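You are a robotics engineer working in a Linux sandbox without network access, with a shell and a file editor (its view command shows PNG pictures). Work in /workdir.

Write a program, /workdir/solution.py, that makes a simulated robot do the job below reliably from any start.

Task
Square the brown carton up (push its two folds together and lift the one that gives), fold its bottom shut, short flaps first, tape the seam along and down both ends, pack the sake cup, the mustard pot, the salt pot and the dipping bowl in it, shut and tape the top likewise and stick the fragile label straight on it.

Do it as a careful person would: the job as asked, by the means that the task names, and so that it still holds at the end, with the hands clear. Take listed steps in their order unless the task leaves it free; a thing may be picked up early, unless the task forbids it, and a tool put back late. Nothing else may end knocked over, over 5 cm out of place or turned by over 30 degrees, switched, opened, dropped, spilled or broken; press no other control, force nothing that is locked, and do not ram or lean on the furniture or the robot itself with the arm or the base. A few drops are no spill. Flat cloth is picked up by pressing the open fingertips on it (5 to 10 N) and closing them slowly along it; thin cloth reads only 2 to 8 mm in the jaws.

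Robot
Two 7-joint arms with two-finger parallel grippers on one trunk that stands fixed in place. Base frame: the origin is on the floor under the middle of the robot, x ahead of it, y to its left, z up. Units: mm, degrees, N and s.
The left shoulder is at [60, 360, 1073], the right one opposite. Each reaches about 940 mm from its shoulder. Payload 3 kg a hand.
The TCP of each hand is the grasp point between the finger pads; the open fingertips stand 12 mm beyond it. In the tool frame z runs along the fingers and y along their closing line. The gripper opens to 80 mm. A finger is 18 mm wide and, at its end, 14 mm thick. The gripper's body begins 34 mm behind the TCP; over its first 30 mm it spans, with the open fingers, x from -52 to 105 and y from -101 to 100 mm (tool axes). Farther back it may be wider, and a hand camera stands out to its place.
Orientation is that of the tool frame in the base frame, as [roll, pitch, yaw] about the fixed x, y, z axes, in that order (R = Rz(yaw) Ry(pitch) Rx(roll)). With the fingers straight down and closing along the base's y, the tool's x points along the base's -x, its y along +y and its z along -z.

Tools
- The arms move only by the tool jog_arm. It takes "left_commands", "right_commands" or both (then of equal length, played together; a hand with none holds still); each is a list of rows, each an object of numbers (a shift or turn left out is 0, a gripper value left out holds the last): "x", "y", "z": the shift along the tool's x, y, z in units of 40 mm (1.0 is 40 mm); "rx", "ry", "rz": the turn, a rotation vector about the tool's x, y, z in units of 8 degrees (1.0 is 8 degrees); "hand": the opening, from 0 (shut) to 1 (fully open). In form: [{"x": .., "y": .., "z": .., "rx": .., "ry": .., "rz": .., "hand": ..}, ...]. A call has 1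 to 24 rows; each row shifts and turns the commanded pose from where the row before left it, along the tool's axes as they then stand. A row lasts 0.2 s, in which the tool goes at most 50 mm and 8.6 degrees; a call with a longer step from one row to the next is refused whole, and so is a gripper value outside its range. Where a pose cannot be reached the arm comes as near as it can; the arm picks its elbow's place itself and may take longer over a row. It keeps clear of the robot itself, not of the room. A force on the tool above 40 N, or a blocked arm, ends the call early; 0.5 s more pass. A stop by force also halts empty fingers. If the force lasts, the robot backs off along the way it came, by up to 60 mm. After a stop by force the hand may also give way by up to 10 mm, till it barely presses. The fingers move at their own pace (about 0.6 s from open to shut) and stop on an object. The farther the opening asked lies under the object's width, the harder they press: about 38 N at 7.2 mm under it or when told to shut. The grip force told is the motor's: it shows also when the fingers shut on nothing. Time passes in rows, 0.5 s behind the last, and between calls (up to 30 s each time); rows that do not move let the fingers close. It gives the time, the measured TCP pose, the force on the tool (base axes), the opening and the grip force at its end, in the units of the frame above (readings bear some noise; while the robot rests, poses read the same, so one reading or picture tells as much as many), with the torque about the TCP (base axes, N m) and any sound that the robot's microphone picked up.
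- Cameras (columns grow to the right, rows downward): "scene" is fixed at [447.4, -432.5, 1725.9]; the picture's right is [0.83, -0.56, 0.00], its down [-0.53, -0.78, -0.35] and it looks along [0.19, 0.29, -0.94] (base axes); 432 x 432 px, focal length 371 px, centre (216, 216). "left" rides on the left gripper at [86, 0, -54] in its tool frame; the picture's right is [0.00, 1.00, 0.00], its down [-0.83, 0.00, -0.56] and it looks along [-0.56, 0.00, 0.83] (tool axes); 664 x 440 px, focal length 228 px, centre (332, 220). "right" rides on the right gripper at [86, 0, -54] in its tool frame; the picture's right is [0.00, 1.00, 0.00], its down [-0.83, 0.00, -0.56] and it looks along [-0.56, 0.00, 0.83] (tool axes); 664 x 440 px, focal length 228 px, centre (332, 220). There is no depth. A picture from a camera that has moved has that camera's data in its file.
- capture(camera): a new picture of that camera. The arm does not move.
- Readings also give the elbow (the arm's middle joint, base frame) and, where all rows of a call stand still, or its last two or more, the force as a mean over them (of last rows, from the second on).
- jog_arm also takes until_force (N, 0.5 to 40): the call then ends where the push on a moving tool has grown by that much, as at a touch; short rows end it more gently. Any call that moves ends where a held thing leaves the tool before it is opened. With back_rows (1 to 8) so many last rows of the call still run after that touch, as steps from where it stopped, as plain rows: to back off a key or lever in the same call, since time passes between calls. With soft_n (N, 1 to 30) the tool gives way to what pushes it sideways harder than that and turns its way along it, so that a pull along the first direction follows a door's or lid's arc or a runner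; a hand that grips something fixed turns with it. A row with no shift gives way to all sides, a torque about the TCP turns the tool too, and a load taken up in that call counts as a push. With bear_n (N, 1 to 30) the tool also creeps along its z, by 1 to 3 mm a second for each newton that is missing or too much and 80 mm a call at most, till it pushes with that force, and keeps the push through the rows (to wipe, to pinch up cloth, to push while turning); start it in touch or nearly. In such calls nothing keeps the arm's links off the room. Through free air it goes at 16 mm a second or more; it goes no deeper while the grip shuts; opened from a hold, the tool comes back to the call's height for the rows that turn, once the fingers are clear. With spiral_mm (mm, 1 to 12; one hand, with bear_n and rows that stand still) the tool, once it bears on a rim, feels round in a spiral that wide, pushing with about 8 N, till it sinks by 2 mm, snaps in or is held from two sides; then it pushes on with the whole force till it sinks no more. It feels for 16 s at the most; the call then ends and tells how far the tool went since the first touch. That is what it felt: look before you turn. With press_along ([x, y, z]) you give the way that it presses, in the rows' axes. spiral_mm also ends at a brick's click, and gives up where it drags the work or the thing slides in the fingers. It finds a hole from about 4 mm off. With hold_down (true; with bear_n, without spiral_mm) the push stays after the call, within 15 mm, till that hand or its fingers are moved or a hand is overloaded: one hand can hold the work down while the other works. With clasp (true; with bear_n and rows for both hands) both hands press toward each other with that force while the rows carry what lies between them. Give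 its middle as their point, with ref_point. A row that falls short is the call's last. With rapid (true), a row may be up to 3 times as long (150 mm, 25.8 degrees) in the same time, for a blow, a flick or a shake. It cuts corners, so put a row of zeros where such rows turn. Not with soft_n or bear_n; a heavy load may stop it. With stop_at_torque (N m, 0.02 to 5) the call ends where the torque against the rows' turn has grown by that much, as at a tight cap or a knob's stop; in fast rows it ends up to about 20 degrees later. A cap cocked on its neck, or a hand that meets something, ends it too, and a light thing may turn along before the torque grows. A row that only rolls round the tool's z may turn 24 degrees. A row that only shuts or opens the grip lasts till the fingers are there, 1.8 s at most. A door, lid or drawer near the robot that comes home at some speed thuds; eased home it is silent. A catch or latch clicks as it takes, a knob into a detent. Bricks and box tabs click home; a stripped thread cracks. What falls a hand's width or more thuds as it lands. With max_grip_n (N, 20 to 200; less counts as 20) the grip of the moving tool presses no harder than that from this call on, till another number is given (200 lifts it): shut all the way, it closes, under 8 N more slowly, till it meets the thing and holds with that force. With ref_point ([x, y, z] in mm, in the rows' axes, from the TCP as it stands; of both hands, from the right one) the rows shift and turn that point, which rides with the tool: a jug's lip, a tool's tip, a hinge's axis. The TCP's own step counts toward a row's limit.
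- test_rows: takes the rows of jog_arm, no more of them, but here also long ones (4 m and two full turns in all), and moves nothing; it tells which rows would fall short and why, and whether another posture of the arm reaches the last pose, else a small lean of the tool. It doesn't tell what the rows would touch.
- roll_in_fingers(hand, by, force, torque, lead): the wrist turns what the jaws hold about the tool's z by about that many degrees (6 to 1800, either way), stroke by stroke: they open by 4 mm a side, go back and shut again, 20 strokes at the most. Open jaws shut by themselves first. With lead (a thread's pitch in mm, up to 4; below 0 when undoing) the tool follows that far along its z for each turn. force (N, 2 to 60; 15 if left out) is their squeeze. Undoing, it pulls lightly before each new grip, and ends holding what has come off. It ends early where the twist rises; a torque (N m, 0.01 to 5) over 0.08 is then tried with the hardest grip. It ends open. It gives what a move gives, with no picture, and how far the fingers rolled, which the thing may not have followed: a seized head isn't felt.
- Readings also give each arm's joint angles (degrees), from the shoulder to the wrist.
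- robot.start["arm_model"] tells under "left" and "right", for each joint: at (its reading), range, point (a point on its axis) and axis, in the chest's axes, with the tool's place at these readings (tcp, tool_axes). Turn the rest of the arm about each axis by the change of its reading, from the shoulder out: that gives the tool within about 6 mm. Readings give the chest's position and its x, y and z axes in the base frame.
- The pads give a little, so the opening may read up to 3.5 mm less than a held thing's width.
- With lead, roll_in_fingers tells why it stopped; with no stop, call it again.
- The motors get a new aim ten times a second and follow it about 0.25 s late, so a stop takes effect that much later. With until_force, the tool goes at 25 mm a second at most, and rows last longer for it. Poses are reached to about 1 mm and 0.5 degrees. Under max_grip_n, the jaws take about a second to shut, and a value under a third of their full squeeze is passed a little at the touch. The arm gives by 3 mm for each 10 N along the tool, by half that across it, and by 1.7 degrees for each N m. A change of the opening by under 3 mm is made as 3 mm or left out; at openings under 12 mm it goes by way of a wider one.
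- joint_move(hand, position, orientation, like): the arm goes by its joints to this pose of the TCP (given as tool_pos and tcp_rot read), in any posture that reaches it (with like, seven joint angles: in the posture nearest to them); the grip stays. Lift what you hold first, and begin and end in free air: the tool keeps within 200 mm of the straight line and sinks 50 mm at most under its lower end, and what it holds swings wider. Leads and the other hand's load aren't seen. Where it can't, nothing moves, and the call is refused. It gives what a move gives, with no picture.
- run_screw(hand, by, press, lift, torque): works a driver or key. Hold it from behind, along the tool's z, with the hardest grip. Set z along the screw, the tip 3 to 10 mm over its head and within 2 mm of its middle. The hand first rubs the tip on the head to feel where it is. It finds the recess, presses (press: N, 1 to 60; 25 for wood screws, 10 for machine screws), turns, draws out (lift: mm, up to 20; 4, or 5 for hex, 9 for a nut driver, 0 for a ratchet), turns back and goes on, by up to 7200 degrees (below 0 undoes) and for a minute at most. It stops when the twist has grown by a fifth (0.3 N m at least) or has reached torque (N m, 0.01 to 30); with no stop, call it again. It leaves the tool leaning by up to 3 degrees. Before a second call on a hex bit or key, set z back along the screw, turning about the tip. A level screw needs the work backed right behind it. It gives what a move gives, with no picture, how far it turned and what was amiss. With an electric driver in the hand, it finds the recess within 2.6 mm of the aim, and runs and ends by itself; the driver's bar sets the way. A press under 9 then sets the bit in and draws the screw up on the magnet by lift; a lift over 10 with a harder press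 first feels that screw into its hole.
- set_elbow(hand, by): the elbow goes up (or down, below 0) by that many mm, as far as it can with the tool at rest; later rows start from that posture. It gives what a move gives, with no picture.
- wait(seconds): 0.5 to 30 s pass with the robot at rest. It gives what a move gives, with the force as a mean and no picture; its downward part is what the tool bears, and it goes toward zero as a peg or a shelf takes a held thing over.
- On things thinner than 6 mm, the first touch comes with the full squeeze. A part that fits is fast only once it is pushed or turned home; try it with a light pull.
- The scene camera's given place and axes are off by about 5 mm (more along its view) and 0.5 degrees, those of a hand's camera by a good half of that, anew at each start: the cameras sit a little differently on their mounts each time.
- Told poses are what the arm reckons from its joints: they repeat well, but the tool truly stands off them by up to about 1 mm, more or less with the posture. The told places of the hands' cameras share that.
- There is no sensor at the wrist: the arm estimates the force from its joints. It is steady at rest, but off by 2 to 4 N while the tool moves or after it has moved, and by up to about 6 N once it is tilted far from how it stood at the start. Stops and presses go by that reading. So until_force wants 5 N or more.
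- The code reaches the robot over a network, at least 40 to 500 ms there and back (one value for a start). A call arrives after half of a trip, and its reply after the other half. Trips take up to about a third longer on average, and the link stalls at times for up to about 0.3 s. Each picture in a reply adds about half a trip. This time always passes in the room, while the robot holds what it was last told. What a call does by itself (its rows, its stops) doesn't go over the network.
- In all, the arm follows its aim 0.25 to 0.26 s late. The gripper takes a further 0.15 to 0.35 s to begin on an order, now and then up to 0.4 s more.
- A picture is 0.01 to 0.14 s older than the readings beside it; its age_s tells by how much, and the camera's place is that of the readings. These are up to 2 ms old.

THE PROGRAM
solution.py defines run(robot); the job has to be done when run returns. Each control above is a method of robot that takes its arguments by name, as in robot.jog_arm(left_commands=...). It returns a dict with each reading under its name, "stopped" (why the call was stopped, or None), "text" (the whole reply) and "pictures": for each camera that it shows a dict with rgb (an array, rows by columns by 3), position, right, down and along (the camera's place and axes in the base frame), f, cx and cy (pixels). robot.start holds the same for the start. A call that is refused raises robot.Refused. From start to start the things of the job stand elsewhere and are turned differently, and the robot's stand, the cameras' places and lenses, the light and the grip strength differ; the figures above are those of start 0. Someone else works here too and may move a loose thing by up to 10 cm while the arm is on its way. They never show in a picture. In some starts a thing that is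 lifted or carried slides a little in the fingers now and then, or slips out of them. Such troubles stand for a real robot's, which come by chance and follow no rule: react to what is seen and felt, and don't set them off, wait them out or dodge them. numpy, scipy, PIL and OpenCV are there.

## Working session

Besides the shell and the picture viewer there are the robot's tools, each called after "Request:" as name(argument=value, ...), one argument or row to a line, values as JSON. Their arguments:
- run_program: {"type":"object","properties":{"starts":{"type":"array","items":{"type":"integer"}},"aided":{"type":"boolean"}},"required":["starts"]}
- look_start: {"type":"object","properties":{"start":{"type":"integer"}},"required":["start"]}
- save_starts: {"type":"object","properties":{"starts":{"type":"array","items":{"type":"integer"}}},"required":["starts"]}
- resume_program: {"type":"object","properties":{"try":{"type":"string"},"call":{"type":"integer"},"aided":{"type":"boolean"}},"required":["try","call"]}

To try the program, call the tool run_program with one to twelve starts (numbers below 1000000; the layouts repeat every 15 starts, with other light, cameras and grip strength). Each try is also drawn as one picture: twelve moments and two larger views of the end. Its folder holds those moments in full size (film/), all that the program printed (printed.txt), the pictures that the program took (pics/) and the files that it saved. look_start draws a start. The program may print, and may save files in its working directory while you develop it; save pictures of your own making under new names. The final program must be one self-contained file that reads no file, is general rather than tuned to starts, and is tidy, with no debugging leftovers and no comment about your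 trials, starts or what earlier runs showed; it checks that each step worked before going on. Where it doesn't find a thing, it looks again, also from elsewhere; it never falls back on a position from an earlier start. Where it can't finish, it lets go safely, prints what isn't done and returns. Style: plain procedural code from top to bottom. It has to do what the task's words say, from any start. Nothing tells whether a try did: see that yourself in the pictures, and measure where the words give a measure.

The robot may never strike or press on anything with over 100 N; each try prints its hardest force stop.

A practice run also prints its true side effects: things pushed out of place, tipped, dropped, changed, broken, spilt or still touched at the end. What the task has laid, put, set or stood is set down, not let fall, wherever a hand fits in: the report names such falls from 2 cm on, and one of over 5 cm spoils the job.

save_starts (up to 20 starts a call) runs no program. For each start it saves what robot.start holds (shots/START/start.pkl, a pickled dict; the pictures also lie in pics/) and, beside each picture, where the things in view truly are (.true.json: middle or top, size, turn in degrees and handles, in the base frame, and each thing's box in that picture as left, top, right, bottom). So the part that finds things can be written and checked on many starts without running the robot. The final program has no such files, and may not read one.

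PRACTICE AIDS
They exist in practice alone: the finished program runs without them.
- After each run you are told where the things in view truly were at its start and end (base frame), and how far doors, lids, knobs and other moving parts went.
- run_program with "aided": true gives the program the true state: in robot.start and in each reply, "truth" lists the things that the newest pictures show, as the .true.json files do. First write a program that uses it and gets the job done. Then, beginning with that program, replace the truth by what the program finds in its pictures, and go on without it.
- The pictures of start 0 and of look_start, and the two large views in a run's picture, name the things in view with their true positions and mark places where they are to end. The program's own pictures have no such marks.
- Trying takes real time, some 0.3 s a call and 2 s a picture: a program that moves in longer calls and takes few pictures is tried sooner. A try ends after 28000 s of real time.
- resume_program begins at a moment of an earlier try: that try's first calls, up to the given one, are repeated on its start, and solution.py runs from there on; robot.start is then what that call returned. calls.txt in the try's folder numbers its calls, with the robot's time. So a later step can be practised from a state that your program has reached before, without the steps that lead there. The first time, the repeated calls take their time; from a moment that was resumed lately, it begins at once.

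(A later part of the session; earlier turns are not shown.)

Request:
run_program(
  starts=[0,6,8,10,12,14],
  aided=true,
)

```text
start 0: the program ran to its end; ended at 688 s after 238 calls; force stops 0; side effects: none; picture: runs/063_start0/film.png
truly, at the start (base frame, mm): brown carton middle [759.0, -274.0, 742.0], turned -83.0 degrees; sake cup middle [710.0, 59.0, 760.0], turned 129.0 degrees; brown carton inside top [715.0, -280.0, 818.0], turned -83.0 degrees; mustard pot middle [655.0, 155.0, 761.0], turned -132.0 degrees; salt pot middle [787.0, -99.0, 759.0], turned -110.0 degrees; dipping bowl middle [639.0, -90.0, 757.0], turned -165.0 degrees; fragile label middle [831.0, 96.0, 815.0], turned -88.0 degrees; brown carton left bottom flap middle [671.0, -255.0, 748.0], turned to 0.0 degrees (shut 90.0, open 0.0); brown carton front bottom flap middle [671.0, -285.0, 742.0], turned to 0.0 degrees (shut 90.0, open 0.0); brown carton back bottom flap middle [689.0, -434.0, 751.0], turned to 0.0 degrees (shut 90.0, open 0.0); brown carton left wall middle [755.0, -244.0, 748.0], turned to 2.0 degrees (shut 90.0, open 0.0); label feeder middle [857.0, 97.0, 777.0], turned -88.0 degrees; brown carton back wall middle [777.0, -423.0, 751.0], turned to 178.0 degrees (shut 90.0, open 0.0); brown carton left top flap middle [839.0, -234.0, 748.0], turned to 0.0 degrees (shut 90.0, open 0.0)
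truly, at the end (base frame, mm): brown carton middle [683.0, -266.0, 866.0], turned -14.0 degrees; sake cup middle [710.0, 59.0, 760.0], turned 129.0 degrees; brown carton inside top [702.0, -191.0, 911.0], turned -14.0 degrees; mustard pot middle [655.0, 155.0, 761.0], turned -132.0 degrees; salt pot middle [760.0, -11.0, 759.0], turned -35.0 degrees; dipping bowl middle [640.0, 11.0, 757.0], turned -165.0 degrees; fragile label middle [831.0, 96.0, 815.0], turned -88.0 degrees; brown carton front bottom flap middle [693.0, -229.0, 917.0], turned to 90.0 degrees (shut 90.0, open 0.0); brown carton left bottom flap middle [638.0, -177.0, 913.0], turned to 89.9 degrees (shut 90.0, open 0.0); brown carton back bottom flap middle [718.0, -155.0, 917.0], turned to 90.2 degrees (shut 90.0, open 0.0); brown carton left wall middle [602.0, -166.0, 866.0], turned to 87.4 degrees (shut 90.0, open 0.0); brown carton back wall middle [727.0, -118.0, 866.0], turned to 92.6 degrees (shut 90.0, open 0.0); brown carton right bottom flap middle [772.0, -207.0, 913.0], turned to 89.9 degrees (shut 90.0, open 0.0); brown carton right wall middle [809.0, -218.0, 866.0], turned to 87.4 degrees (shut 90.0, open 0.0); brown carton front top flap middle [683.0, -265.0, 778.0], turned to 0.9 degrees (shut 90.0, open 0.0); brown carton left top flap middle [602.0, -166.0, 782.0], turned to 0.0 degrees (shut 90.0, open 0.0)
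truly, parts that move: brown carton left bottom flap turns from 90 (shut) to 0 (open) degrees: 0 at the start, 0 to 147.4 on the way, 89.9 at the end; brown carton front bottom flap turns from 90 (shut) to 0 (open) degrees: 0 at the start, -0.1 to 90.3 on the way, 90 at the end; brown carton back bottom flap turns from 90 (shut) to 0 (open) degrees: 0 at the start, 0 to 90.3 on the way, 90.2 at the end; brown carton left wall turns from 90 (shut) to 0 (open) degrees: 2 at the start, 2 to 134.4 on the way, 87.4 at the end; brown carton back wall turns from 90 (shut) to 0 (open) degrees: 178 at the start, 45.6 to 178 on the way, 92.6 at the end; brown carton left top flap turns from 90 (shut) to 0 (open) degrees: 0 at the start, 0 to 0 on the way, 0 at the end; brown carton back top flap turns from 90 (shut) to 0 (open) degrees: 0 at the start, 0 to 1 on the way, 0.1 at the end; brown carton front top flap turns from 90 (shut) to 0 (open) degrees: 0 at the start, -0.1 to 1.5 on the way, 0.9 at the end
FAILED in tape_bottom 235 RuntimeError("the tape doesn't cover the seam and both ends")

start 6: the program ran to its end; ended at 675 s after 241 calls; force stops 0; side effects: none; picture: runs/063_start6/film.png
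truly, at the start (base frame, mm): brown carton middle [712.0, -159.0, 742.0], turned -99.0 degrees; sake cup middle [798.0, 165.0, 760.0], turned 172.0 degrees; brown carton inside top [668.0, -152.0, 818.0], turned -99.0 degrees; mustard pot middle [887.0, -34.0, 761.0], turned -3.0 degrees; salt pot middle [788.0, 3.0, 759.0], turned 97.0 degrees; dipping bowl middle [788.0, 239.0, 757.0], turned 85.0 degrees; fragile label middle [897.0, 153.0, 815.0], turned -107.0 degrees; brown carton back bottom flap middle [600.0, -293.0, 751.0], turned to 0.0 degrees (shut 90.0, open 0.0); brown carton back wall middle [687.0, -307.0, 751.0], turned to 178.0 degrees (shut 90.0, open 0.0); brown carton front bottom flap middle [624.0, -145.0, 742.0], turned to 0.0 degrees (shut 90.0, open 0.0); brown carton left bottom flap middle [633.0, -116.0, 748.0], turned to 0.0 degrees (shut 90.0, open 0.0); brown carton back top flap middle [775.0, -322.0, 751.0], turned to 0.0 degrees (shut 90.0, open 0.0); brown carton left wall middle [716.0, -130.0, 748.0], turned to 2.0 degrees (shut 90.0, open 0.0); brown carton front top flap middle [799.0, -174.0, 742.0], turned to 0.0 degrees (shut 90.0, open 0.0); brown carton left top flap middle [800.0, -143.0, 748.0], turned to 0.0 degrees (shut 90.0, open 0.0); red tape gun middle [792.0, -497.0, 769.0], turned -3.0 degrees
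truly, at the end (base frame, mm): brown carton middle [684.0, -259.0, 866.0], turned -11.0 degrees; sake cup middle [798.0, 165.0, 760.0], turned 172.0 degrees; brown carton inside top [699.0, -183.0, 911.0], turned -11.0 degrees; mustard pot middle [641.0, 180.0, 761.0], turned 13.0 degrees; salt pot middle [666.0, 72.0, 759.0], turned -113.0 degrees; dipping bowl middle [773.0, 60.0, 757.0], turned 18.0 degrees; fragile label middle [897.0, 153.0, 815.0], turned -107.0 degrees; brown carton front bottom flap middle [692.0, -221.0, 917.0], turned to 90.1 degrees (shut 90.0, open 0.0); brown carton left bottom flap middle [634.0, -171.0, 913.0], turned to 89.8 degrees (shut 90.0, open 0.0); brown carton back bottom flap middle [712.0, -147.0, 917.0], turned to 90.1 degrees (shut 90.0, open 0.0); brown carton left wall middle [597.0, -163.0, 866.0], turned to 87.9 degrees (shut 90.0, open 0.0); brown carton back wall middle [720.0, -109.0, 866.0], turned to 92.1 degrees (shut 90.0, open 0.0); brown carton right bottom flap middle [770.0, -196.0, 913.0], turned to 89.8 degrees (shut 90.0, open 0.0); brown carton front top flap middle [684.0, -258.0, 778.0], turned to 0.5 degrees (shut 90.0, open 0.0); brown carton right wall middle [807.0, -205.0, 866.0], turned to 87.9 degrees (shut 90.0, open 0.0); brown carton left top flap middle [597.0, -163.0, 782.0], turned to 0.0 degrees (shut 90.0, open 0.0)
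truly, parts that move: brown carton back bottom flap turns from 90 (shut) to 0 (open) degrees: 0 at the start, -0.7 to 90.3 on the way, 90.1 at the end; brown carton back wall turns from 90 (shut) to 0 (open) degrees: 178 at the start, 45.6 to 178 on the way, 92.1 at the end; brown carton front bottom flap turns from 90 (shut) to 0 (open) degrees: 0 at the start, -0.3 to 90.3 on the way, 90.1 at the end; brown carton left bottom flap turns from 90 (shut) to 0 (open) degrees: 0 at the start, 0 to 143.1 on the way, 89.8 at the end; brown carton back top flap turns from 90 (shut) to 0 (open) degrees: 0 at the start, 0 to 1.3 on the way, 0.3 at the end; brown carton left wall turns from 90 (shut) to 0 (open) degrees: 2 at the start, 2 to 134.4 on the way, 87.9 at the end; brown carton front top flap turns from 90 (shut) to 0 (open) degrees: 0 at the start, 0 to 1.4 on the way, 0.5 at the end; brown carton left top flap turns from 90 (shut) to 0 (open) degrees: 0 at the start, 0 to 0 on the way, 0 at the end
FAILED in tape_bottom 238 RuntimeError("the tape doesn't cover the seam and both ends")

start 8: the program ran to its end; ended at 324 s after 105 calls; force stops 0; side effects: pk carton back bottom is still touched; pk carton front bottom is still touched; picture: runs/063_start8/film.png
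truly, at the start (base frame, mm): brown carton middle [757.0, -215.0, 742.0], turned -77.0 degrees; sake cup middle [710.0, -36.0, 760.0], turned -23.0 degrees; brown carton inside top [714.0, -225.0, 818.0], turned -77.0 degrees; mustard pot middle [730.0, 153.0, 761.0], turned 20.0 degrees; salt pot middle [636.0, 178.0, 759.0], turned -172.0 degrees; dipping bowl middle [596.0, 74.0, 757.0], turned -175.0 degrees; fragile label middle [909.0, 89.0, 815.0], turned -81.0 degrees; brown carton left bottom flap middle [668.0, -204.0, 748.0], turned to 0.0 degrees (shut 90.0, open 0.0); brown carton front bottom flap middle [670.0, -235.0, 742.0], turned to 0.0 degrees (shut 90.0, open 0.0); brown carton left wall middle [751.0, -186.0, 748.0], turned to 2.0 degrees (shut 90.0, open 0.0); brown carton back bottom flap middle [703.0, -381.0, 751.0], turned to 0.0 degrees (shut 90.0, open 0.0); brown carton right bottom flap middle [713.0, -409.0, 744.0], turned to -0.0 degrees (shut 90.0, open 0.0); brown carton back wall middle [790.0, -362.0, 751.0], turned to 178.0 degrees (shut 90.0, open 0.0); brown carton left top flap middle [833.0, -167.0, 748.0], turned to 0.0 degrees (shut 90.0, open 0.0); label feeder middle [935.0, 93.0, 777.0], turned -81.0 degrees; brown carton front top flap middle [844.0, -196.0, 742.0], turned to 0.0 degrees (shut 90.0, open 0.0)
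truly, at the end (base frame, mm): brown carton middle [646.0, -251.0, 866.0], turned -20.0 degrees; fragile label middle [909.0, 89.0, 815.0], turned -81.0 degrees; brown carton left bottom flap middle [611.0, -157.0, 913.0], turned to 90.1 degrees (shut 90.0, open 0.0); brown carton front bottom flap middle [659.0, -215.0, 918.0], turned to 88.4 degrees (shut 90.0, open 0.0); brown carton back bottom flap middle [693.0, -145.0, 918.0], turned to 88.5 degrees (shut 90.0, open 0.0); brown carton left wall middle [576.0, -142.0, 866.0], turned to 87.4 degrees (shut 90.0, open 0.0); brown carton back wall middle [706.0, -109.0, 866.0], turned to 92.6 degrees (shut 90.0, open 0.0); brown carton right bottom flap middle [741.0, -202.0, 913.0], turned to 90.0 degrees (shut 90.0, open 0.0); brown carton left top flap middle [576.0, -142.0, 782.0], turned to 0.0 degrees (shut 90.0, open 0.0); brown carton right wall middle [776.0, -217.0, 866.0], turned to 87.4 degrees (shut 90.0, open 0.0); brown carton front top flap middle [646.0, -250.0, 778.0], turned to 0.9 degrees (shut 90.0, open 0.0); brown carton right top flap middle [775.0, -217.0, 782.0], turned to 1.4 degrees (shut 90.0, open 0.0); red tape gun middle [701.0, -345.0, 767.0], turned 12.0 degrees; label feeder middle [935.0, 93.0, 777.0], turned -81.0 degrees
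truly, parts that move: brown carton left bottom flap turns from 90 (shut) to 0 (open) degrees: 0 at the start, 0 to 144.6 on the way, 90.1 at the end; brown carton front bottom flap turns from 90 (shut) to 0 (open) degrees: 0 at the start, -0.1 to 90.3 on the way, 88.4 at the end; brown carton left wall turns from 90 (shut) to 0 (open) degrees: 2 at the start, 2 to 134.3 on the way, 87.4 at the end; brown carton back bottom flap turns from 90 (shut) to 0 (open) degrees: 0 at the start, -0.3 to 90.3 on the way, 88.5 at the end; brown carton right bottom flap turns from 90 (shut) to 0 (open) degrees: -0 at the start, -0 to 146.3 on the way, 90 at the end; brown carton back wall turns from 90 (shut) to 0 (open) degrees: 178 at the start, 45.7 to 178 on the way, 92.6 at the end; brown carton left top flap turns from 90 (shut) to 0 (open) degrees: 0 at the start, 0 to 0 on the way, 0 at the end; brown carton front top flap turns from 90 (shut) to 0 (open) degrees: 0 at the start, 0 to 1.4 on the way, 0.9 at the end
FAILED in tape_bottom 102 Slip('right')

start 10: the program ran to its end; ended at 676 s after 252 calls; force stops 0; side effects: none; picture: runs/063_start10/film.png
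truly, at the start (base frame, mm): brown carton middle [758.0, -144.0, 742.0], turned -90.0 degrees; sake cup middle [721.0, 102.0, 760.0], turned 0.0 degrees; brown carton inside top [713.0, -144.0, 818.0], turned -90.0 degrees; mustard pot middle [783.0, 21.0, 761.0], turned 158.0 degrees; salt pot middle [767.0, 193.0, 759.0], turned 63.0 degrees; dipping bowl middle [639.0, 199.0, 757.0], turned 67.0 degrees; fragile label middle [898.0, 83.0, 815.0], turned -98.0 degrees; brown carton back bottom flap middle [668.0, -294.0, 751.0], turned to 0.0 degrees (shut 90.0, open 0.0); brown carton back wall middle [756.0, -294.0, 751.0], turned to 178.0 degrees (shut 90.0, open 0.0); brown carton front bottom flap middle [669.0, -144.0, 742.0], turned to 0.0 degrees (shut 90.0, open 0.0); brown carton left bottom flap middle [673.0, -114.0, 748.0], turned to 0.0 degrees (shut 90.0, open 0.0); brown carton left wall middle [758.0, -114.0, 748.0], turned to 2.0 degrees (shut 90.0, open 0.0); brown carton back top flap middle [845.0, -295.0, 751.0], turned to 0.0 degrees (shut 90.0, open 0.0)
truly, at the end (base frame, mm): brown carton middle [676.0, -265.0, 866.0], turned -18.0 degrees; sake cup middle [747.0, 85.0, 760.0], turned 0.0 degrees; brown carton inside top [700.0, -192.0, 911.0], turned -18.0 degrees; mustard pot middle [641.0, 72.0, 761.0], turned -6.0 degrees; salt pot middle [724.0, 171.0, 759.0], turned 63.0 degrees; dipping bowl middle [639.0, 199.0, 757.0], turned 67.0 degrees; fragile label middle [898.0, 83.0, 815.0], turned -98.0 degrees; brown carton front bottom flap middle [688.0, -229.0, 917.0], turned to 90.0 degrees (shut 90.0, open 0.0); brown carton left bottom flap middle [636.0, -172.0, 913.0], turned to 89.7 degrees (shut 90.0, open 0.0);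 brown carton back bottom flap middle [715.0, -156.0, 917.0], turned to 90.1 degrees (shut 90.0, open 0.0); brown carton left wall middle [600.0, -160.0, 866.0], turned to 88.6 degrees (shut 90.0, open 0.0); brown carton back wall middle [726.0, -120.0, 866.0], turned to 91.4 degrees (shut 90.0, open 0.0); brown carton right bottom flap middle [767.0, -213.0, 913.0], turned to 90.7 degrees (shut 90.0, open 0.0); brown carton right wall middle [803.0, -225.0, 866.0], turned to 88.6 degrees (shut 90.0, open 0.0); brown carton front top flap middle [676.0, -265.0, 778.0], turned to 0.5 degrees (shut 90.0, open 0.0); brown carton left top flap middle [600.0, -160.0, 782.0], turned to 0.0 degrees (shut 90.0, open 0.0)
truly, parts that move: brown carton back bottom flap turns from 90 (shut) to 0 (open) degrees: 0 at the start, -1 to 90.3 on the way, 90.1 at the end; brown carton back wall turns from 90 (shut) to 0 (open) degrees: 178 at the start, 45.6 to 178 on the way, 91.4 at the end; brown carton front bottom flap turns from 90 (shut) to 0 (open) degrees: 0 at the start, -0.4 to 90.3 on the way, 90 at the end; brown carton left bottom flap turns from 90 (shut) to 0 (open) degrees: 0 at the start, 0 to 142.4 on the way, 89.7 at the end; brown carton left wall turns from 90 (shut) to 0 (open) degrees: 2 at the start, 2 to 134.4 on the way, 88.6 at the end; brown carton back top flap turns from 90 (shut) to 0 (open) degrees: 0 at the start, 0 to 1.2 on the way, 0.3 at the end; brown carton front top flap turns from 90 (shut) to 0 (open) degrees: 0 at the start, -0.2 to 1 on the way, 0.5 at the end; brown carton left top flap turns from 90 (shut) to 0 (open) degrees: 0 at the start, 0 to 0 on the way, 0 at the end
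FAILED in tape_bottom 249 RuntimeError("the tape doesn't cover the seam and both ends")

start 12: the program ran to its end; ended at 675 s after 222 calls; force stops 0; side effects: none; picture: runs/063_start12/film.png
truly, at the start (base frame, mm): brown carton middle [736.0, -35.0, 742.0], turned -82.0 degrees; sake cup middle [728.0, 129.0, 760.0], turned 131.0 degrees; brown carton inside top [692.0, -41.0, 818.0], turned -82.0 degrees; mustard pot middle [748.0, 405.0, 761.0], turned -166.0 degrees; salt pot middle [661.0, 399.0, 759.0], turned -73.0 degrees; dipping bowl middle [656.0, 264.0, 757.0], turned 8.0 degrees; fragile label middle [873.0, 322.0, 815.0], turned -120.0 degrees; brown carton back bottom flap middle [668.0, -196.0, 751.0], turned to 0.0 degrees (shut 90.0, open 0.0); brown carton front bottom flap middle [648.0, -47.0, 742.0], turned to 0.0 degrees (shut 90.0, open 0.0); brown carton left bottom flap middle [648.0, -17.0, 748.0], turned to 0.0 degrees (shut 90.0, open 0.0); brown carton back wall middle [756.0, -184.0, 751.0], turned to 178.0 degrees (shut 90.0, open 0.0); brown carton left wall middle [732.0, -5.0, 748.0], turned to 2.0 degrees (shut 90.0, open 0.0); brown carton back top flap middle [844.0, -172.0, 751.0], turned to 0.0 degrees (shut 90.0, open 0.0); brown carton front top flap middle [824.0, -23.0, 742.0], turned to 0.0 degrees (shut 90.0, open 0.0); brown carton left top flap middle [816.0, 6.0, 748.0], turned to 0.0 degrees (shut 90.0, open 0.0)
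truly, at the end (base frame, mm): brown carton middle [690.0, -264.0, 866.0], turned -13.0 degrees; sake cup middle [689.0, 168.0, 760.0], turned 162.0 degrees; brown carton inside top [707.0, -189.0, 911.0], turned -13.0 degrees; mustard pot middle [797.0, 191.0, 761.0], turned 154.0 degrees; salt pot middle [661.0, 399.0, 759.0], turned -73.0 degrees; dipping bowl middle [656.0, 264.0, 757.0], turned 8.0 degrees; fragile label middle [873.0, 322.0, 815.0], turned -120.0 degrees; brown carton front bottom flap middle [698.0, -227.0, 917.0], turned to 90.1 degrees (shut 90.0, open 0.0); brown carton left bottom flap middle [643.0, -176.0, 913.0], turned to 89.8 degrees (shut 90.0, open 0.0); brown carton back bottom flap middle [721.0, -153.0, 917.0], turned to 90.1 degrees (shut 90.0, open 0.0); brown carton left wall middle [606.0, -166.0, 866.0], turned to 87.6 degrees (shut 90.0, open 0.0); brown carton back wall middle [730.0, -115.0, 866.0], turned to 92.4 degrees (shut 90.0, open 0.0); brown carton right bottom flap middle [777.0, -203.0, 913.0], turned to 89.8 degrees (shut 90.0, open 0.0); brown carton right wall middle [814.0, -213.0, 866.0], turned to 87.6 degrees (shut 90.0, open 0.0); brown carton front top flap middle [690.0, -264.0, 778.0], turned to 0.6 degrees (shut 90.0, open 0.0); brown carton left top flap middle [606.0, -166.0, 782.0], turned to 0.0 degrees (shut 90.0, open 0.0)
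truly, parts that move: brown carton back bottom flap turns from 90 (shut) to 0 (open) degrees: 0 at the start, -1.3 to 90.3 on the way, 90.1 at the end; brown carton front bottom flap turns from 90 (shut) to 0 (open) degrees: 0 at the start, 0 to 90.3 on the way, 90.1 at the end; brown carton left bottom flap turns from 90 (shut) to 0 (open) degrees: 0 at the start, 0 to 144.9 on the way, 89.8 at the end; brown carton back wall turns from 90 (shut) to 0 (open) degrees: 178 at the start, 45.5 to 178 on the way, 92.4 at the end; brown carton left wall turns from 90 (shut) to 0 (open) degrees: 2 at the start, 2 to 134.5 on the way, 87.6 at the end; brown carton back top flap turns from 90 (shut) to 0 (open) degrees: 0 at the start, -0.1 to 1 on the way, 0.2 at the end; brown carton front top flap turns from 90 (shut) to 0 (open) degrees: 0 at the start, -0.4 to 1.3 on the way, 0.6 at the end; brown carton left top flap turns from 90 (shut) to 0 (open) degrees: 0 at the start, 0 to 0 on the way, 0 at the end
FAILED in tape_bottom 219 RuntimeError("the tape doesn't cover the seam and both ends")

start 14: the program ran to its end; ended at 715 s after 240 calls; force stops 0; side effects: none; picture: runs/063_start14/film.png
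truly, at the start (base frame, mm): brown carton middle [762.0, -235.0, 742.0], turned -84.0 degrees; sake cup middle [676.0, -17.0, 760.0], turned 65.0 degrees; brown carton inside top [718.0, -240.0, 818.0], turned -84.0 degrees; mustard pot middle [789.0, -9.0, 761.0], turned 163.0 degrees; salt pot middle [754.0, 163.0, 759.0], turned -166.0 degrees; dipping bowl middle [722.0, 70.0, 757.0], turned 177.0 degrees; fragile label middle [892.0, 91.0, 815.0], turned -109.0 degrees; brown carton back bottom flap middle [691.0, -394.0, 751.0], turned to 0.0 degrees (shut 90.0, open 0.0); brown carton front bottom flap middle [674.0, -245.0, 742.0], turned to 0.0 degrees (shut 90.0, open 0.0); brown carton left bottom flap middle [674.0, -215.0, 748.0], turned to 0.0 degrees (shut 90.0, open 0.0); label feeder middle [916.0, 83.0, 777.0], turned -109.0 degrees; brown carton back wall middle [779.0, -384.0, 751.0], turned to 178.0 degrees (shut 90.0, open 0.0); brown carton left wall middle [759.0, -205.0, 748.0], turned to 2.0 degrees (shut 90.0, open 0.0); brown carton back top flap middle [867.0, -374.0, 751.0], turned to 0.0 degrees (shut 90.0, open 0.0)
truly, at the end (base frame, mm): brown carton middle [680.0, -265.0, 866.0], turned -13.0 degrees; sake cup middle [640.0, 24.0, 760.0], turned 65.0 degrees; brown carton inside top [697.0, -190.0, 911.0], turned -13.0 degrees; mustard pot middle [640.0, 131.0, 761.0], turned -62.0 degrees; salt pot middle [754.0, 163.0, 759.0], turned -166.0 degrees; dipping bowl middle [722.0, 70.0, 757.0], turned 177.0 degrees; fragile label middle [892.0, 91.0, 815.0], turned -109.0 degrees; brown carton front bottom flap middle [688.0, -227.0, 917.0], turned to 90.1 degrees (shut 90.0, open 0.0); brown carton left bottom flap middle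 [633.0, -176.0, 913.0], turned to 89.8 degrees (shut 90.0, open 0.0); brown carton back bottom flap middle [713.0, -154.0, 917.0], turned to 90.1 degrees (shut 90.0, open 0.0); brown carton left wall middle [597.0, -166.0, 866.0], turned to 87.4 degrees (shut 90.0, open 0.0); brown carton back wall middle [721.0, -117.0, 866.0], turned to 92.6 degrees (shut 90.0, open 0.0); brown carton right bottom flap middle [768.0, -205.0, 913.0], turned to 89.8 degrees (shut 90.0, open 0.0); brown carton right wall middle [804.0, -215.0, 866.0], turned to 87.4 degrees (shut 90.0, open 0.0); brown carton front top flap middle [680.0, -264.0, 778.0], turned to 1.1 degrees (shut 90.0, open 0.0); brown carton left top flap middle [597.0, -166.0, 782.0], turned to 0.3 degrees (shut 90.0, open 0.0)
truly, parts that move: brown carton back bottom flap turns from 90 (shut) to 0 (open) degrees: 0 at the start, -0.3 to 90.3 on the way, 90.1 at the end; brown carton front bottom flap turns from 90 (shut) to 0 (open) degrees: 0 at the start, 0 to 90.3 on the way, 90.1 at the end; brown carton left bottom flap turns from 90 (shut) to 0 (open) degrees: 0 at the start, 0 to 144.2 on the way, 89.8 at the end; brown carton back wall turns from 90 (shut) to 0 (open) degrees: 178 at the start, 45.5 to 178 on the way, 92.6 at the end; brown carton left wall turns from 90 (shut) to 0 (open) degrees: 2 at the start, 2 to 134.5 on the way, 87.4 at the end; brown carton back top flap turns from 90 (shut) to 0 (open) degrees: 0 at the start, -0.4 to 1 on the way, 0.1 at the end; brown carton front top flap turns from 90 (shut) to 0 (open) degrees: 0 at the start, -0.8 to 1.8 on the way, 1.1 at the end; brown carton left top flap turns from 90 (shut) to 0 (open) degrees: 0 at the start, 0 to 0.4 on the way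, 0.3 at the end
FAILED in tape_bottom 237 RuntimeError("the tape doesn't cover the seam and both ends")
```

```bash
cd /workdir; ls; ls src dev; wc -l src/*; cat src/a_head.py src/b_move.py
```

```text
__pycache__
dev
pics
runs
shots
solution.py
src
start0
v
dev:
build
col.py
e1.py
e10.py
e11.py
e12.py
e13.py
e14.py
e15.py
e16.py
e17.py
e18.py
e19.py
e2.py
e20.py
e21.py
e3.py
e4.py
e5.py
e6.py
e7.py
e8.py
e9.py
ed.py
harness.py
jq
k2.py
kin.py
last
lay.pkl
lay.py
lg
lib0.py
mk
mont.py
ob.py
off.py
ot.py
plan.py
s1.py
t.py
tail0.py
truth.pkl
vis.py
watch
x1.py
x2.py
x3.py

src:
a_head.py
b_move.py
c_camera.py
d_fit.py
e_find.py
f_survey.py
g_pots.py
h_box.py
i_tape.py
j_pack.py
k_label.py
y_run.py
   41 src/a_head.py
  172 src/b_move.py
   78 src/c_camera.py
   71 src/d_fit.py
  106 src/e_find.py
   52 src/f_survey.py
  247 src/g_pots.py
  247 src/h_box.py
  155 src/i_tape.py
   60 src/j_pack.py
   77 src/k_label.py
   35 src/y_run.py
 1341 total
"""Square up a flat carton, tape its bottom, pack four pots, tape its top and label it.

Units are mm, degrees and N, in the robot's base frame. A pose is (TCP position, tool axes as columns,
opening or None). The carton's own axes are u (along the seam), w (across it) and z (up from the table).
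"""
import itertools
from contextlib import suppress

import cv2
import numpy as np
from scipy.optimize import least_squares
from scipy.spatial.transform import Rotation

X, Y, Z = np.eye(3)
HANDS = ("left", "right")
LOWEST_HEADING = {"left": -60, "right": 55}   # each wrist turns through one circle from here
ARM = 717        # from the shoulder to the wrist, at the most
FREE_PACE = 35   # mm a row, in free air only

HALF_LENGTH, HALF_WIDTH, BOARD, FLAP = 105, 75, 3.5, 75
WALL, SKIRT = 98.5, 74     # upside down, the carton stands that much higher on its open top flaps
HEIGHT = WALL + 2 * BOARD
WORK_SPOT = (672, -180)    # both hands reach all round the carton here
ACROSS, ALONG = -90, -20   # the seam's heading for short flaps and packing, and for long flaps and tape

POTS = {   # height, radius of the mouth, how red and how yellow the rim is
    "dipping bowl": (35, 18, (0.35, 0.11)),
    "salt pot": (39, 17, (0.12, 0.18)),
    "sake cup": (41, 18.5, (-0.12, -0.24)),
    "mustard pot": (43, 13.5, (0.23, 0.55)),
}
HIGHEST_GRIP = {"dipping bowl": 40, "salt pot": 36, "sake cup": 42, "mustard pot": 48}
POT_RADIUS, POT_GRIP = 27.5, 30      # with the TCP that high, the fingertips hold a pot's card sleeve
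FEEDER, LABEL_ASIDE = 75, 36        # the label's height on its feeder, and its place beside the seam
ROLL_RADIUS, ROLL_HEIGHT, ROLLS_APART = 59, 75, 1090   # the paper rolls at both ends of the bench
GUN_GRIP = -36   # along the tape gun; held farther from its heavy head, it sags in the fingers
ANY, CARD, DARK, WHITE, RED = (0, 0, 0), (3, 8, 4), (-3, 0, 0), (2, -3, -3), (0, 4, -2)   # contrasts, see outline

state = {}


# ---------------------------------------------------------------- geometry

def vec(*values):
    return np.array(values, float)


def unit(v):
    return v / np.linalg.norm(v)


def cos(angle):
    return np.cos(np.radians(angle))


def sin(angle):
    return np.sin(np.radians(angle))


def turn(axis, angle):
    return Rotation.from_rotvec(unit(axis) * np.radians(angle)).as_matrix()


def toward(heading):
    return vec(cos(heading), sin(heading), 0)


def heading_of(v):
    return np.degrees(np.arctan2(v[1], v[0]))


def on_table(place, height=0):
    return vec(place[0], place[1], state["table"] + height)


def local(place, u, w, z):
    """The point (u, w, z) of a thing that stands at place = (x, y, heading)."""
    return on_table(place, z) + toward(place[2]) * u + toward(place[2] + 90) * w


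def axes(z, y):
    """Tool axes with the fingers along z and closing along y."""
    x = unit(np.cross(y, z))
    return np.column_stack([x, np.cross(unit(z), x), unit(z)])


def tilted(heading, tilt=0):
    """Tool axes with the camera toward heading and the fingers swung that way by tilt from straight down."""
    return axes(toward(heading) * sin(tilt) - Z * cos(tilt), toward(heading - 90))


def tips_at(point, R, opening=None, edge=0):
    """The pose that has the fingertips (or their edge, at that tool x) at point."""
    return point - R @ vec(edge, 0, 12), R, opening


def eye_at(point, R):
    return point - R @ vec(86, 0, -54), R, 80


def shifted(pose, shift, opening=None):
    return pose[0] + shift, pose[1], pose[2] if opening is None else opening


# ---------------------------------------------------------------- motion

class Slip(RuntimeError):
    """What the named hand held has left its fingers."""


def call(name, **arguments):
    reply = getattr(state["robot"], name)(**arguments)
    if "left_tool_pos" in reply:
        state["reading"] = reply
    state["heard"] += " ".join(line for line in reply["text"].splitlines() if "heard" in line)
    return reply


def require(condition, problem):
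    if not condition:
        raise RuntimeError(problem)


def measured(hand):
    reading = state["reading"]
    R = Rotation.from_euler("xyz", reading[hand + "_tcp_rot"], degrees=True).as_matrix()
    return vec(*reading[hand + "_tool_pos"]), R, None


def aim(hand):
    return state["aim"][hand]


def width(hand):
    return state["reading"][hand + "_width"]


def force(hand):
    return vec(*state["reading"][hand + "_force"])


def swing_and_heading(hand, R):
    """Split tool axes into a swing from straight down (a rotation vector) and the camera's heading."""
    across = np.cross(-Z, R[:, 2])
    swing = across * np.arccos(np.clip(-R[2, 2], -1, 1)) / max(np.linalg.norm(across), 1e-9)
    heading = heading_of(Rotation.from_rotvec(-swing).apply(R[:, 0]))
    return swing, (heading - LOWEST_HEADING[hand]) % 360 + LOWEST_HEADING[hand]


def between(hand, a, b, part):
    """The pose that part of the way from a to b, turning the way round that the wrist allows."""
    (swing_a, heading_a), (swing_b, heading_b) = swing_and_heading(hand, a[1]), swing_and_heading(hand, b[1])
    swing = Rotation.from_rotvec(swing_a + (swing_b - swing_a) * part).as_matrix()
    return a[0] + (b[0] - a[0]) * part, swing @ tilted(heading_a + (heading_b - heading_a) * part), b[2]


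def rows_needed(hand, a, b, mm, deg):
    way = [between(hand, a, b, part)[1] for part in np.linspace(0, 1, 7)]
    angle = 6 * max(np.degrees(Rotation.from_matrix(p.T @ q).magnitude()) for p, q in zip(way, way[1:]))
    return max(1, int(np.ceil(max(np.linalg.norm(b[0] - a[0]) / mm, angle / deg))))


def row(a, b):
    step = [*a[1].T @ (b[0] - a[0]) / 40, *Rotation.from_matrix(a[1].T @ b[1]).as_rotvec(degrees=True) / 8]
    command = dict(zip(("x", "y", "z", "rx", "ry", "rz"), map(float, step)))
    if b[2] is not None:
        command["hand"] = float(np.clip(b[2] / 80, 0, 1))
    return command


def move(left=None, right=None, mm=FREE_PACE, deg=7.5, **options):
    """Take one or both hands through their poses in step, at mm and deg a row. True if a touch ended it.

    Rows are relative, so the robot's aim is reckoned along; readings taken in free air put the reckoning right."""
    goals = {hand: way if isinstance(way, list) else [way]
             for hand, way in zip(HANDS, (left, right)) if way is not None}
    path = {hand: [aim(hand)] for hand in goals}
    for index in range(max(map(len, goals.values()))):
        legs = {hand: (path[hand][-1], way[min(index, len(way) - 1)]) for hand, way in goals.items()}
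        count = max(rows_needed(hand, *leg, mm, deg) for hand, leg in legs.items())
        for hand, leg in legs.items():
            path[hand] += [between(hand, *leg, (k + 1) / count) for k in range(count)]
    for first in range(0, max(map(len, path.values())) - 1, 24):
        piece = {hand: way[first:first + 25] for hand, way in path.items()}
        commands = {hand + "_commands": [row(a, b) for a, b in zip(way, way[1:])] for hand, way in piece.items()}
        reply = call("jog_arm", **commands, **options)
        if reply["stopped"] or "out of reach" in reply["text"]:
            state["aim"].update({hand: measured(hand) for hand in piece})
            if "left the tool" in str(reply["stopped"]):
                raise Slip(next(hand for hand in piece if hand + " hand" in reply["stopped"]))
            touched = "until_force" in options and any(words in str(reply["stopped"]) for words in ("as was asked", "its limit"))
            require(touched, reply["stopped"] or "a pose is out of reach")
            return True
        state["aim"].update({hand: (*way[-1][:2], None) for hand, way in piece.items()})
    if mm == FREE_PACE:
        state["aim"].update({hand: measured(hand) for hand in goals})
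    return False


def move_one(hand, way, **options):
    return move(**{hand: way}, **options)


def shut(hand, newtons):
    """Shut the fingers and tell how thick the thing between them is."""
    move_one(hand, shifted(aim(hand), 0, 0), mm=1, max_grip_n=newtons)
    return width(hand)


def let_go(hand, opening):
    move_one(hand, shifted(aim(hand), 0, opening), mm=1)
```

```bash
cd /workdir; cat src/i_tape.py src/y_run.py; cat build
```

```text
# ---------------------------------------------------------------- tape

def gun_grip(place, lift=0, opening=None):
    return local(place, GUN_GRIP, -17, 29 + lift), tilted(place[2] + 180), opening


def grippable(place, spare):
    """The nearest place at which the hand gets at the gun's handle with that much to spare."""
    while gap_to(hand_balls("right", gun_grip(place, 0, 56)), fixtures()[-1:]).min() < spare - 3:
        place = place + Y * 2
    while np.linalg.norm(wrist("right", gun_grip(place))[0] - shoulder("right")) > ARM - spare:
        place = place - X * 2
    return place


def locate_gun():
    for shift in (-130, -190):
        view = look_from("right", on_table(state["gun"], 300) + X * shift, tilted(180, 8))
        place = find_gun([view], state["gun"], (110, 110, 40))
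        if place is not None:
            if np.linalg.norm((place - state["gun"])[:2]) > 35:   # someone else has given it a new place
                state["gun home"] = place
            state["gun"] = place
            return place
    raise RuntimeError("the tape gun can't be seen")


def drag_gun(goal):
    """Slide the gun over the table: by the end of its handle if the hand has room there, else by its hub."""
    shift = (goal - state["gun"]) * (1, 1, 0)
    grip = shifted(gun_grip(state["gun"], 0, 56), -90 * toward(state["gun"][2]))
    if min(gap_to(hand_balls("right", end), fixtures()[-1:]).min() for end in (grip, shifted(grip, shift))) < 3:
        drag(local(state["gun"], 36, 9.5, 57), shift)
    else:
        travel("right", shifted(grip, Z * 45), 160)
        if not move(right=grip, mm=8, until_force=12) and 19 < shut("right", 200) < 25:
            with suppress(Slip):
                move(right=shifted(aim("right"), shift), mm=8)
        let_go("right", 56)
    state["gun"] = goal


def take_gun():
    """Grip the gun's handle and lift it. Gives the place to put it back in."""
    rest = None
    for _ in range(8):
        place = locate_gun()
        if (grippable(place, 3) != place).any():
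            drag_gun(grippable(place, 12))
            continue
        rest = place if rest is None else rest
        travel("right", gun_grip(place, 45, 56), 160)
        if not move(right=gun_grip(place), mm=8, until_force=12) and 19 < shut("right", 200) < 25:
            with suppress(Slip):
                move(right=[gun_grip(place, 60), gun_grip(rest, 150)], mm=10)
                return rest
        let_go("right", 56)
    raise RuntimeError("the tape gun could not be picked up")


def lay_gun(place):
    move(right=gun_grip(place, 12), mm=20)
    move(right=gun_grip(place, -6), mm=2, until_force=7)
    let_go("right", 56)
    move(right=gun_grip(place, 150), mm=20)
    state["gun"] = place


def return_gun():
    for _ in range(3):
        if np.linalg.norm((locate_gun() - state["gun home"])[:2]) < 30:
            return
        drag_gun(state["gun home"] + (state["gun"] - state["gun home"]) * 0.15)
    raise RuntimeError("the tape gun isn't back in its place")


def gun_at(u, z, lean, w=0):
    """The pose that has the gun's roller at (u, w, z) of the carton, its handle leaning toward the robot."""
    along = toward(state["box"][2])
    nose, back = along * sin(lean) - Z * cos(lean), along * cos(lean) + Z * sin(lean)
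    return on_box(u, w, z) - nose * (143 - GUN_GRIP) + back * 33, axes(np.cross(back, nose), back), None


def begin_strip(top):
    """Roll the tape up the far end and to the middle of the seam. Gives the roller's height, or None if the tape broke."""
    end = HALF_LENGTH + BOARD
    move(right=[gun_at(150, top + 30, 5), gun_at(135, top - 45, 5)], mm=25, deg=6)
    state["heard"], weight = "", force("right")[2]
    move(right=gun_at(end + 6, top - 45, 5), mm=2)
    move(right=gun_at(end + 7, top, 5), mm=5)
    move(right=[gun_at(end + 7 * cos(a), top + 7 * sin(a), 5 + a / 9) for a in (30, 60, 90)] + [gun_at(end - 10, top + 7, 15)], mm=3)
    level = top + 7 + np.clip((force("right")[2] - weight - 13) / 5, -2, 2)
    move(right=[gun_at(end - 10, level, 15), gun_at(0, level, 15)], mm=6)
    if "rip" in state["heard"] and "snap" not in state["heard"]:
        return level
    move(right=gun_at(0, top + 40, 5), mm=10)
    return None


def end_strip(top, level):
    """Roll the tape on and down the near end, and tip the gun till its blade cuts."""
    end = HALF_LENGTH + BOARD
    move(right=[gun_at(u, level - 1, lean) for u, lean in ((-40, 30), (-80, 45), (-end, 55))], mm=10, deg=3)
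    move(right=[gun_at(-end - 9 * sin(a), top + 6.5 * cos(a), 55 + 21 * a / 90) for a in (30, 60, 90)], mm=4)
    move(right=gun_at(-end - 9, top - 10, 76), mm=2)
    touched = move(right=gun_at(-end + 1, top - 11, 76), mm=1, until_force=5)   # the carton may have given way
    wall = (aim("right")[0] - gun_at(0, top, 76)[0]) @ toward(state["box"][2]) + 2.5 * touched
    move(right=[gun_at(wall, top - 13, 76), gun_at(wall + 2.5, top - 52, 76)], mm=3)
    move(right=[gun_at(wall + 1, top - 52, lean) for lean in range(70, 39, -5)], mm=6)
    move(right=[gun_at(-160, top - 52, 37), gun_at(-160, top + 40, 20)], mm=10)


def taped(top):
    """Look at the carton from both ends: does the tape run along the seam and down both of them?"""
    views, end = [], HALF_LENGTH + BOARD
    for hand, side in zip(HANDS, (-1, 1)):
        views.append(look_from(hand, on_box(230 * side, 0, top + 140), tilted(state["box"][2] + 90 - 90 * side)))
        travel(hand, station(hand, state["box"]), 260)

    def orange(view, u, z):
        shade = sample(view, vec(*[on_box(u, w, z) for w in (-10, 0, 10, -50, -40, 40, 50)]), 1.5)
        return np.median(shade[:3, 1:3].sum(1)) - np.median(shade[3:, 1:3].sum(1)) > 0.12

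    return (all(orange(views[0], u, top) or orange(views[1], u, top) for u in range(-90, 91, 30))
            and all(orange(view, side * end, top - depth) for view, side in zip(views, (-1, 1)) for depth in (15, 35)))


def tape_seam(base):
    """While the left hand holds the carton, tape it from its far end to its near end, and lay the gun down."""
    top = base + HEIGHT
    for attempt in range(3):
        leftward = toward(state["box"][2] + 90)
        beside = tips_at(on_box(0, 58, top - 8.5), tilted(state["box"][2] + 90, -30), 70, edge=9)
        if attempt:
            move(left=shifted(beside, Z * 40))
            move(left=beside, mm=5)
        rest = take_gun()
        halfway = between("right", gun_grip(rest, 250), gun_at(60, top + 40, 5, -170), 0.5)
        move(right=[halfway, gun_at(150, top + 30, 5, -150)], mm=25, deg=6)
        level = begin_strip(top) or begin_strip(top)
        if level:
            move(left=shifted(aim("left"), Z * 15), mm=5)
            move(left=[shifted(aim("left"), Z * 50 + leftward * 80), shifted(beside, Z * 30)], mm=15)
            move(left=beside, mm=5)
            end_strip(top, level)
        move(right=[gun_at(-40, top + 40, 5, -170), halfway, gun_grip(rest, 150)], mm=25, deg=6)
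        lay_gun(rest)
        move(left=shifted(aim("left"), Z * 80 + leftward * 40), mm=20)
        require(level, "the tape doesn't take on the carton")
        locate_box(base, 90, 90)
        if taped(top):
            return
    raise RuntimeError("the tape doesn't cover the seam and both ends")


# ---------------------------------------------------------------- the job

def close_bottom():
    turn_box((SKIRT, 0, 0), -90, vec(*WORK_SPOT, ACROSS))
    fold_short_flaps(SKIRT, 0, 155)
    turn_box((SKIRT, 90, 0), -90, vec(*WORK_SPOT, ALONG))
    fold_long_flaps(SKIRT, 0, HANDS)
    hold_seam(SKIRT)


def tape_bottom():
    tape_seam(SKIRT)


def open_top():
    turn_over()
    locate_box(0, 0, 0)
    splay_flaps(state["box"][2] + 90, HALF_WIDTH, WALL + BOARD, 88)
    turn_box((0, 0, -42), 0, pack_spot())
    splay_flaps(state["box"][2] + 180, HALF_LENGTH, WALL, 60)
    locate_box(0, -27, -42)


def close_top():
    fold_short_flaps(0, -30, 135)
    turn_box((0, 80, -40), -90, vec(*WORK_SPOT, ALONG))
    fold_long_flaps_over_pots()
    hold_seam(0)


def tape_top():
    tape_seam(0)


STEPS = [survey, make_room, square_up, stand_up, close_bottom, tape_bottom, open_top, pack_pots, close_top, tape_top, stick_label, return_gun]cat: build: No such file or directory
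```

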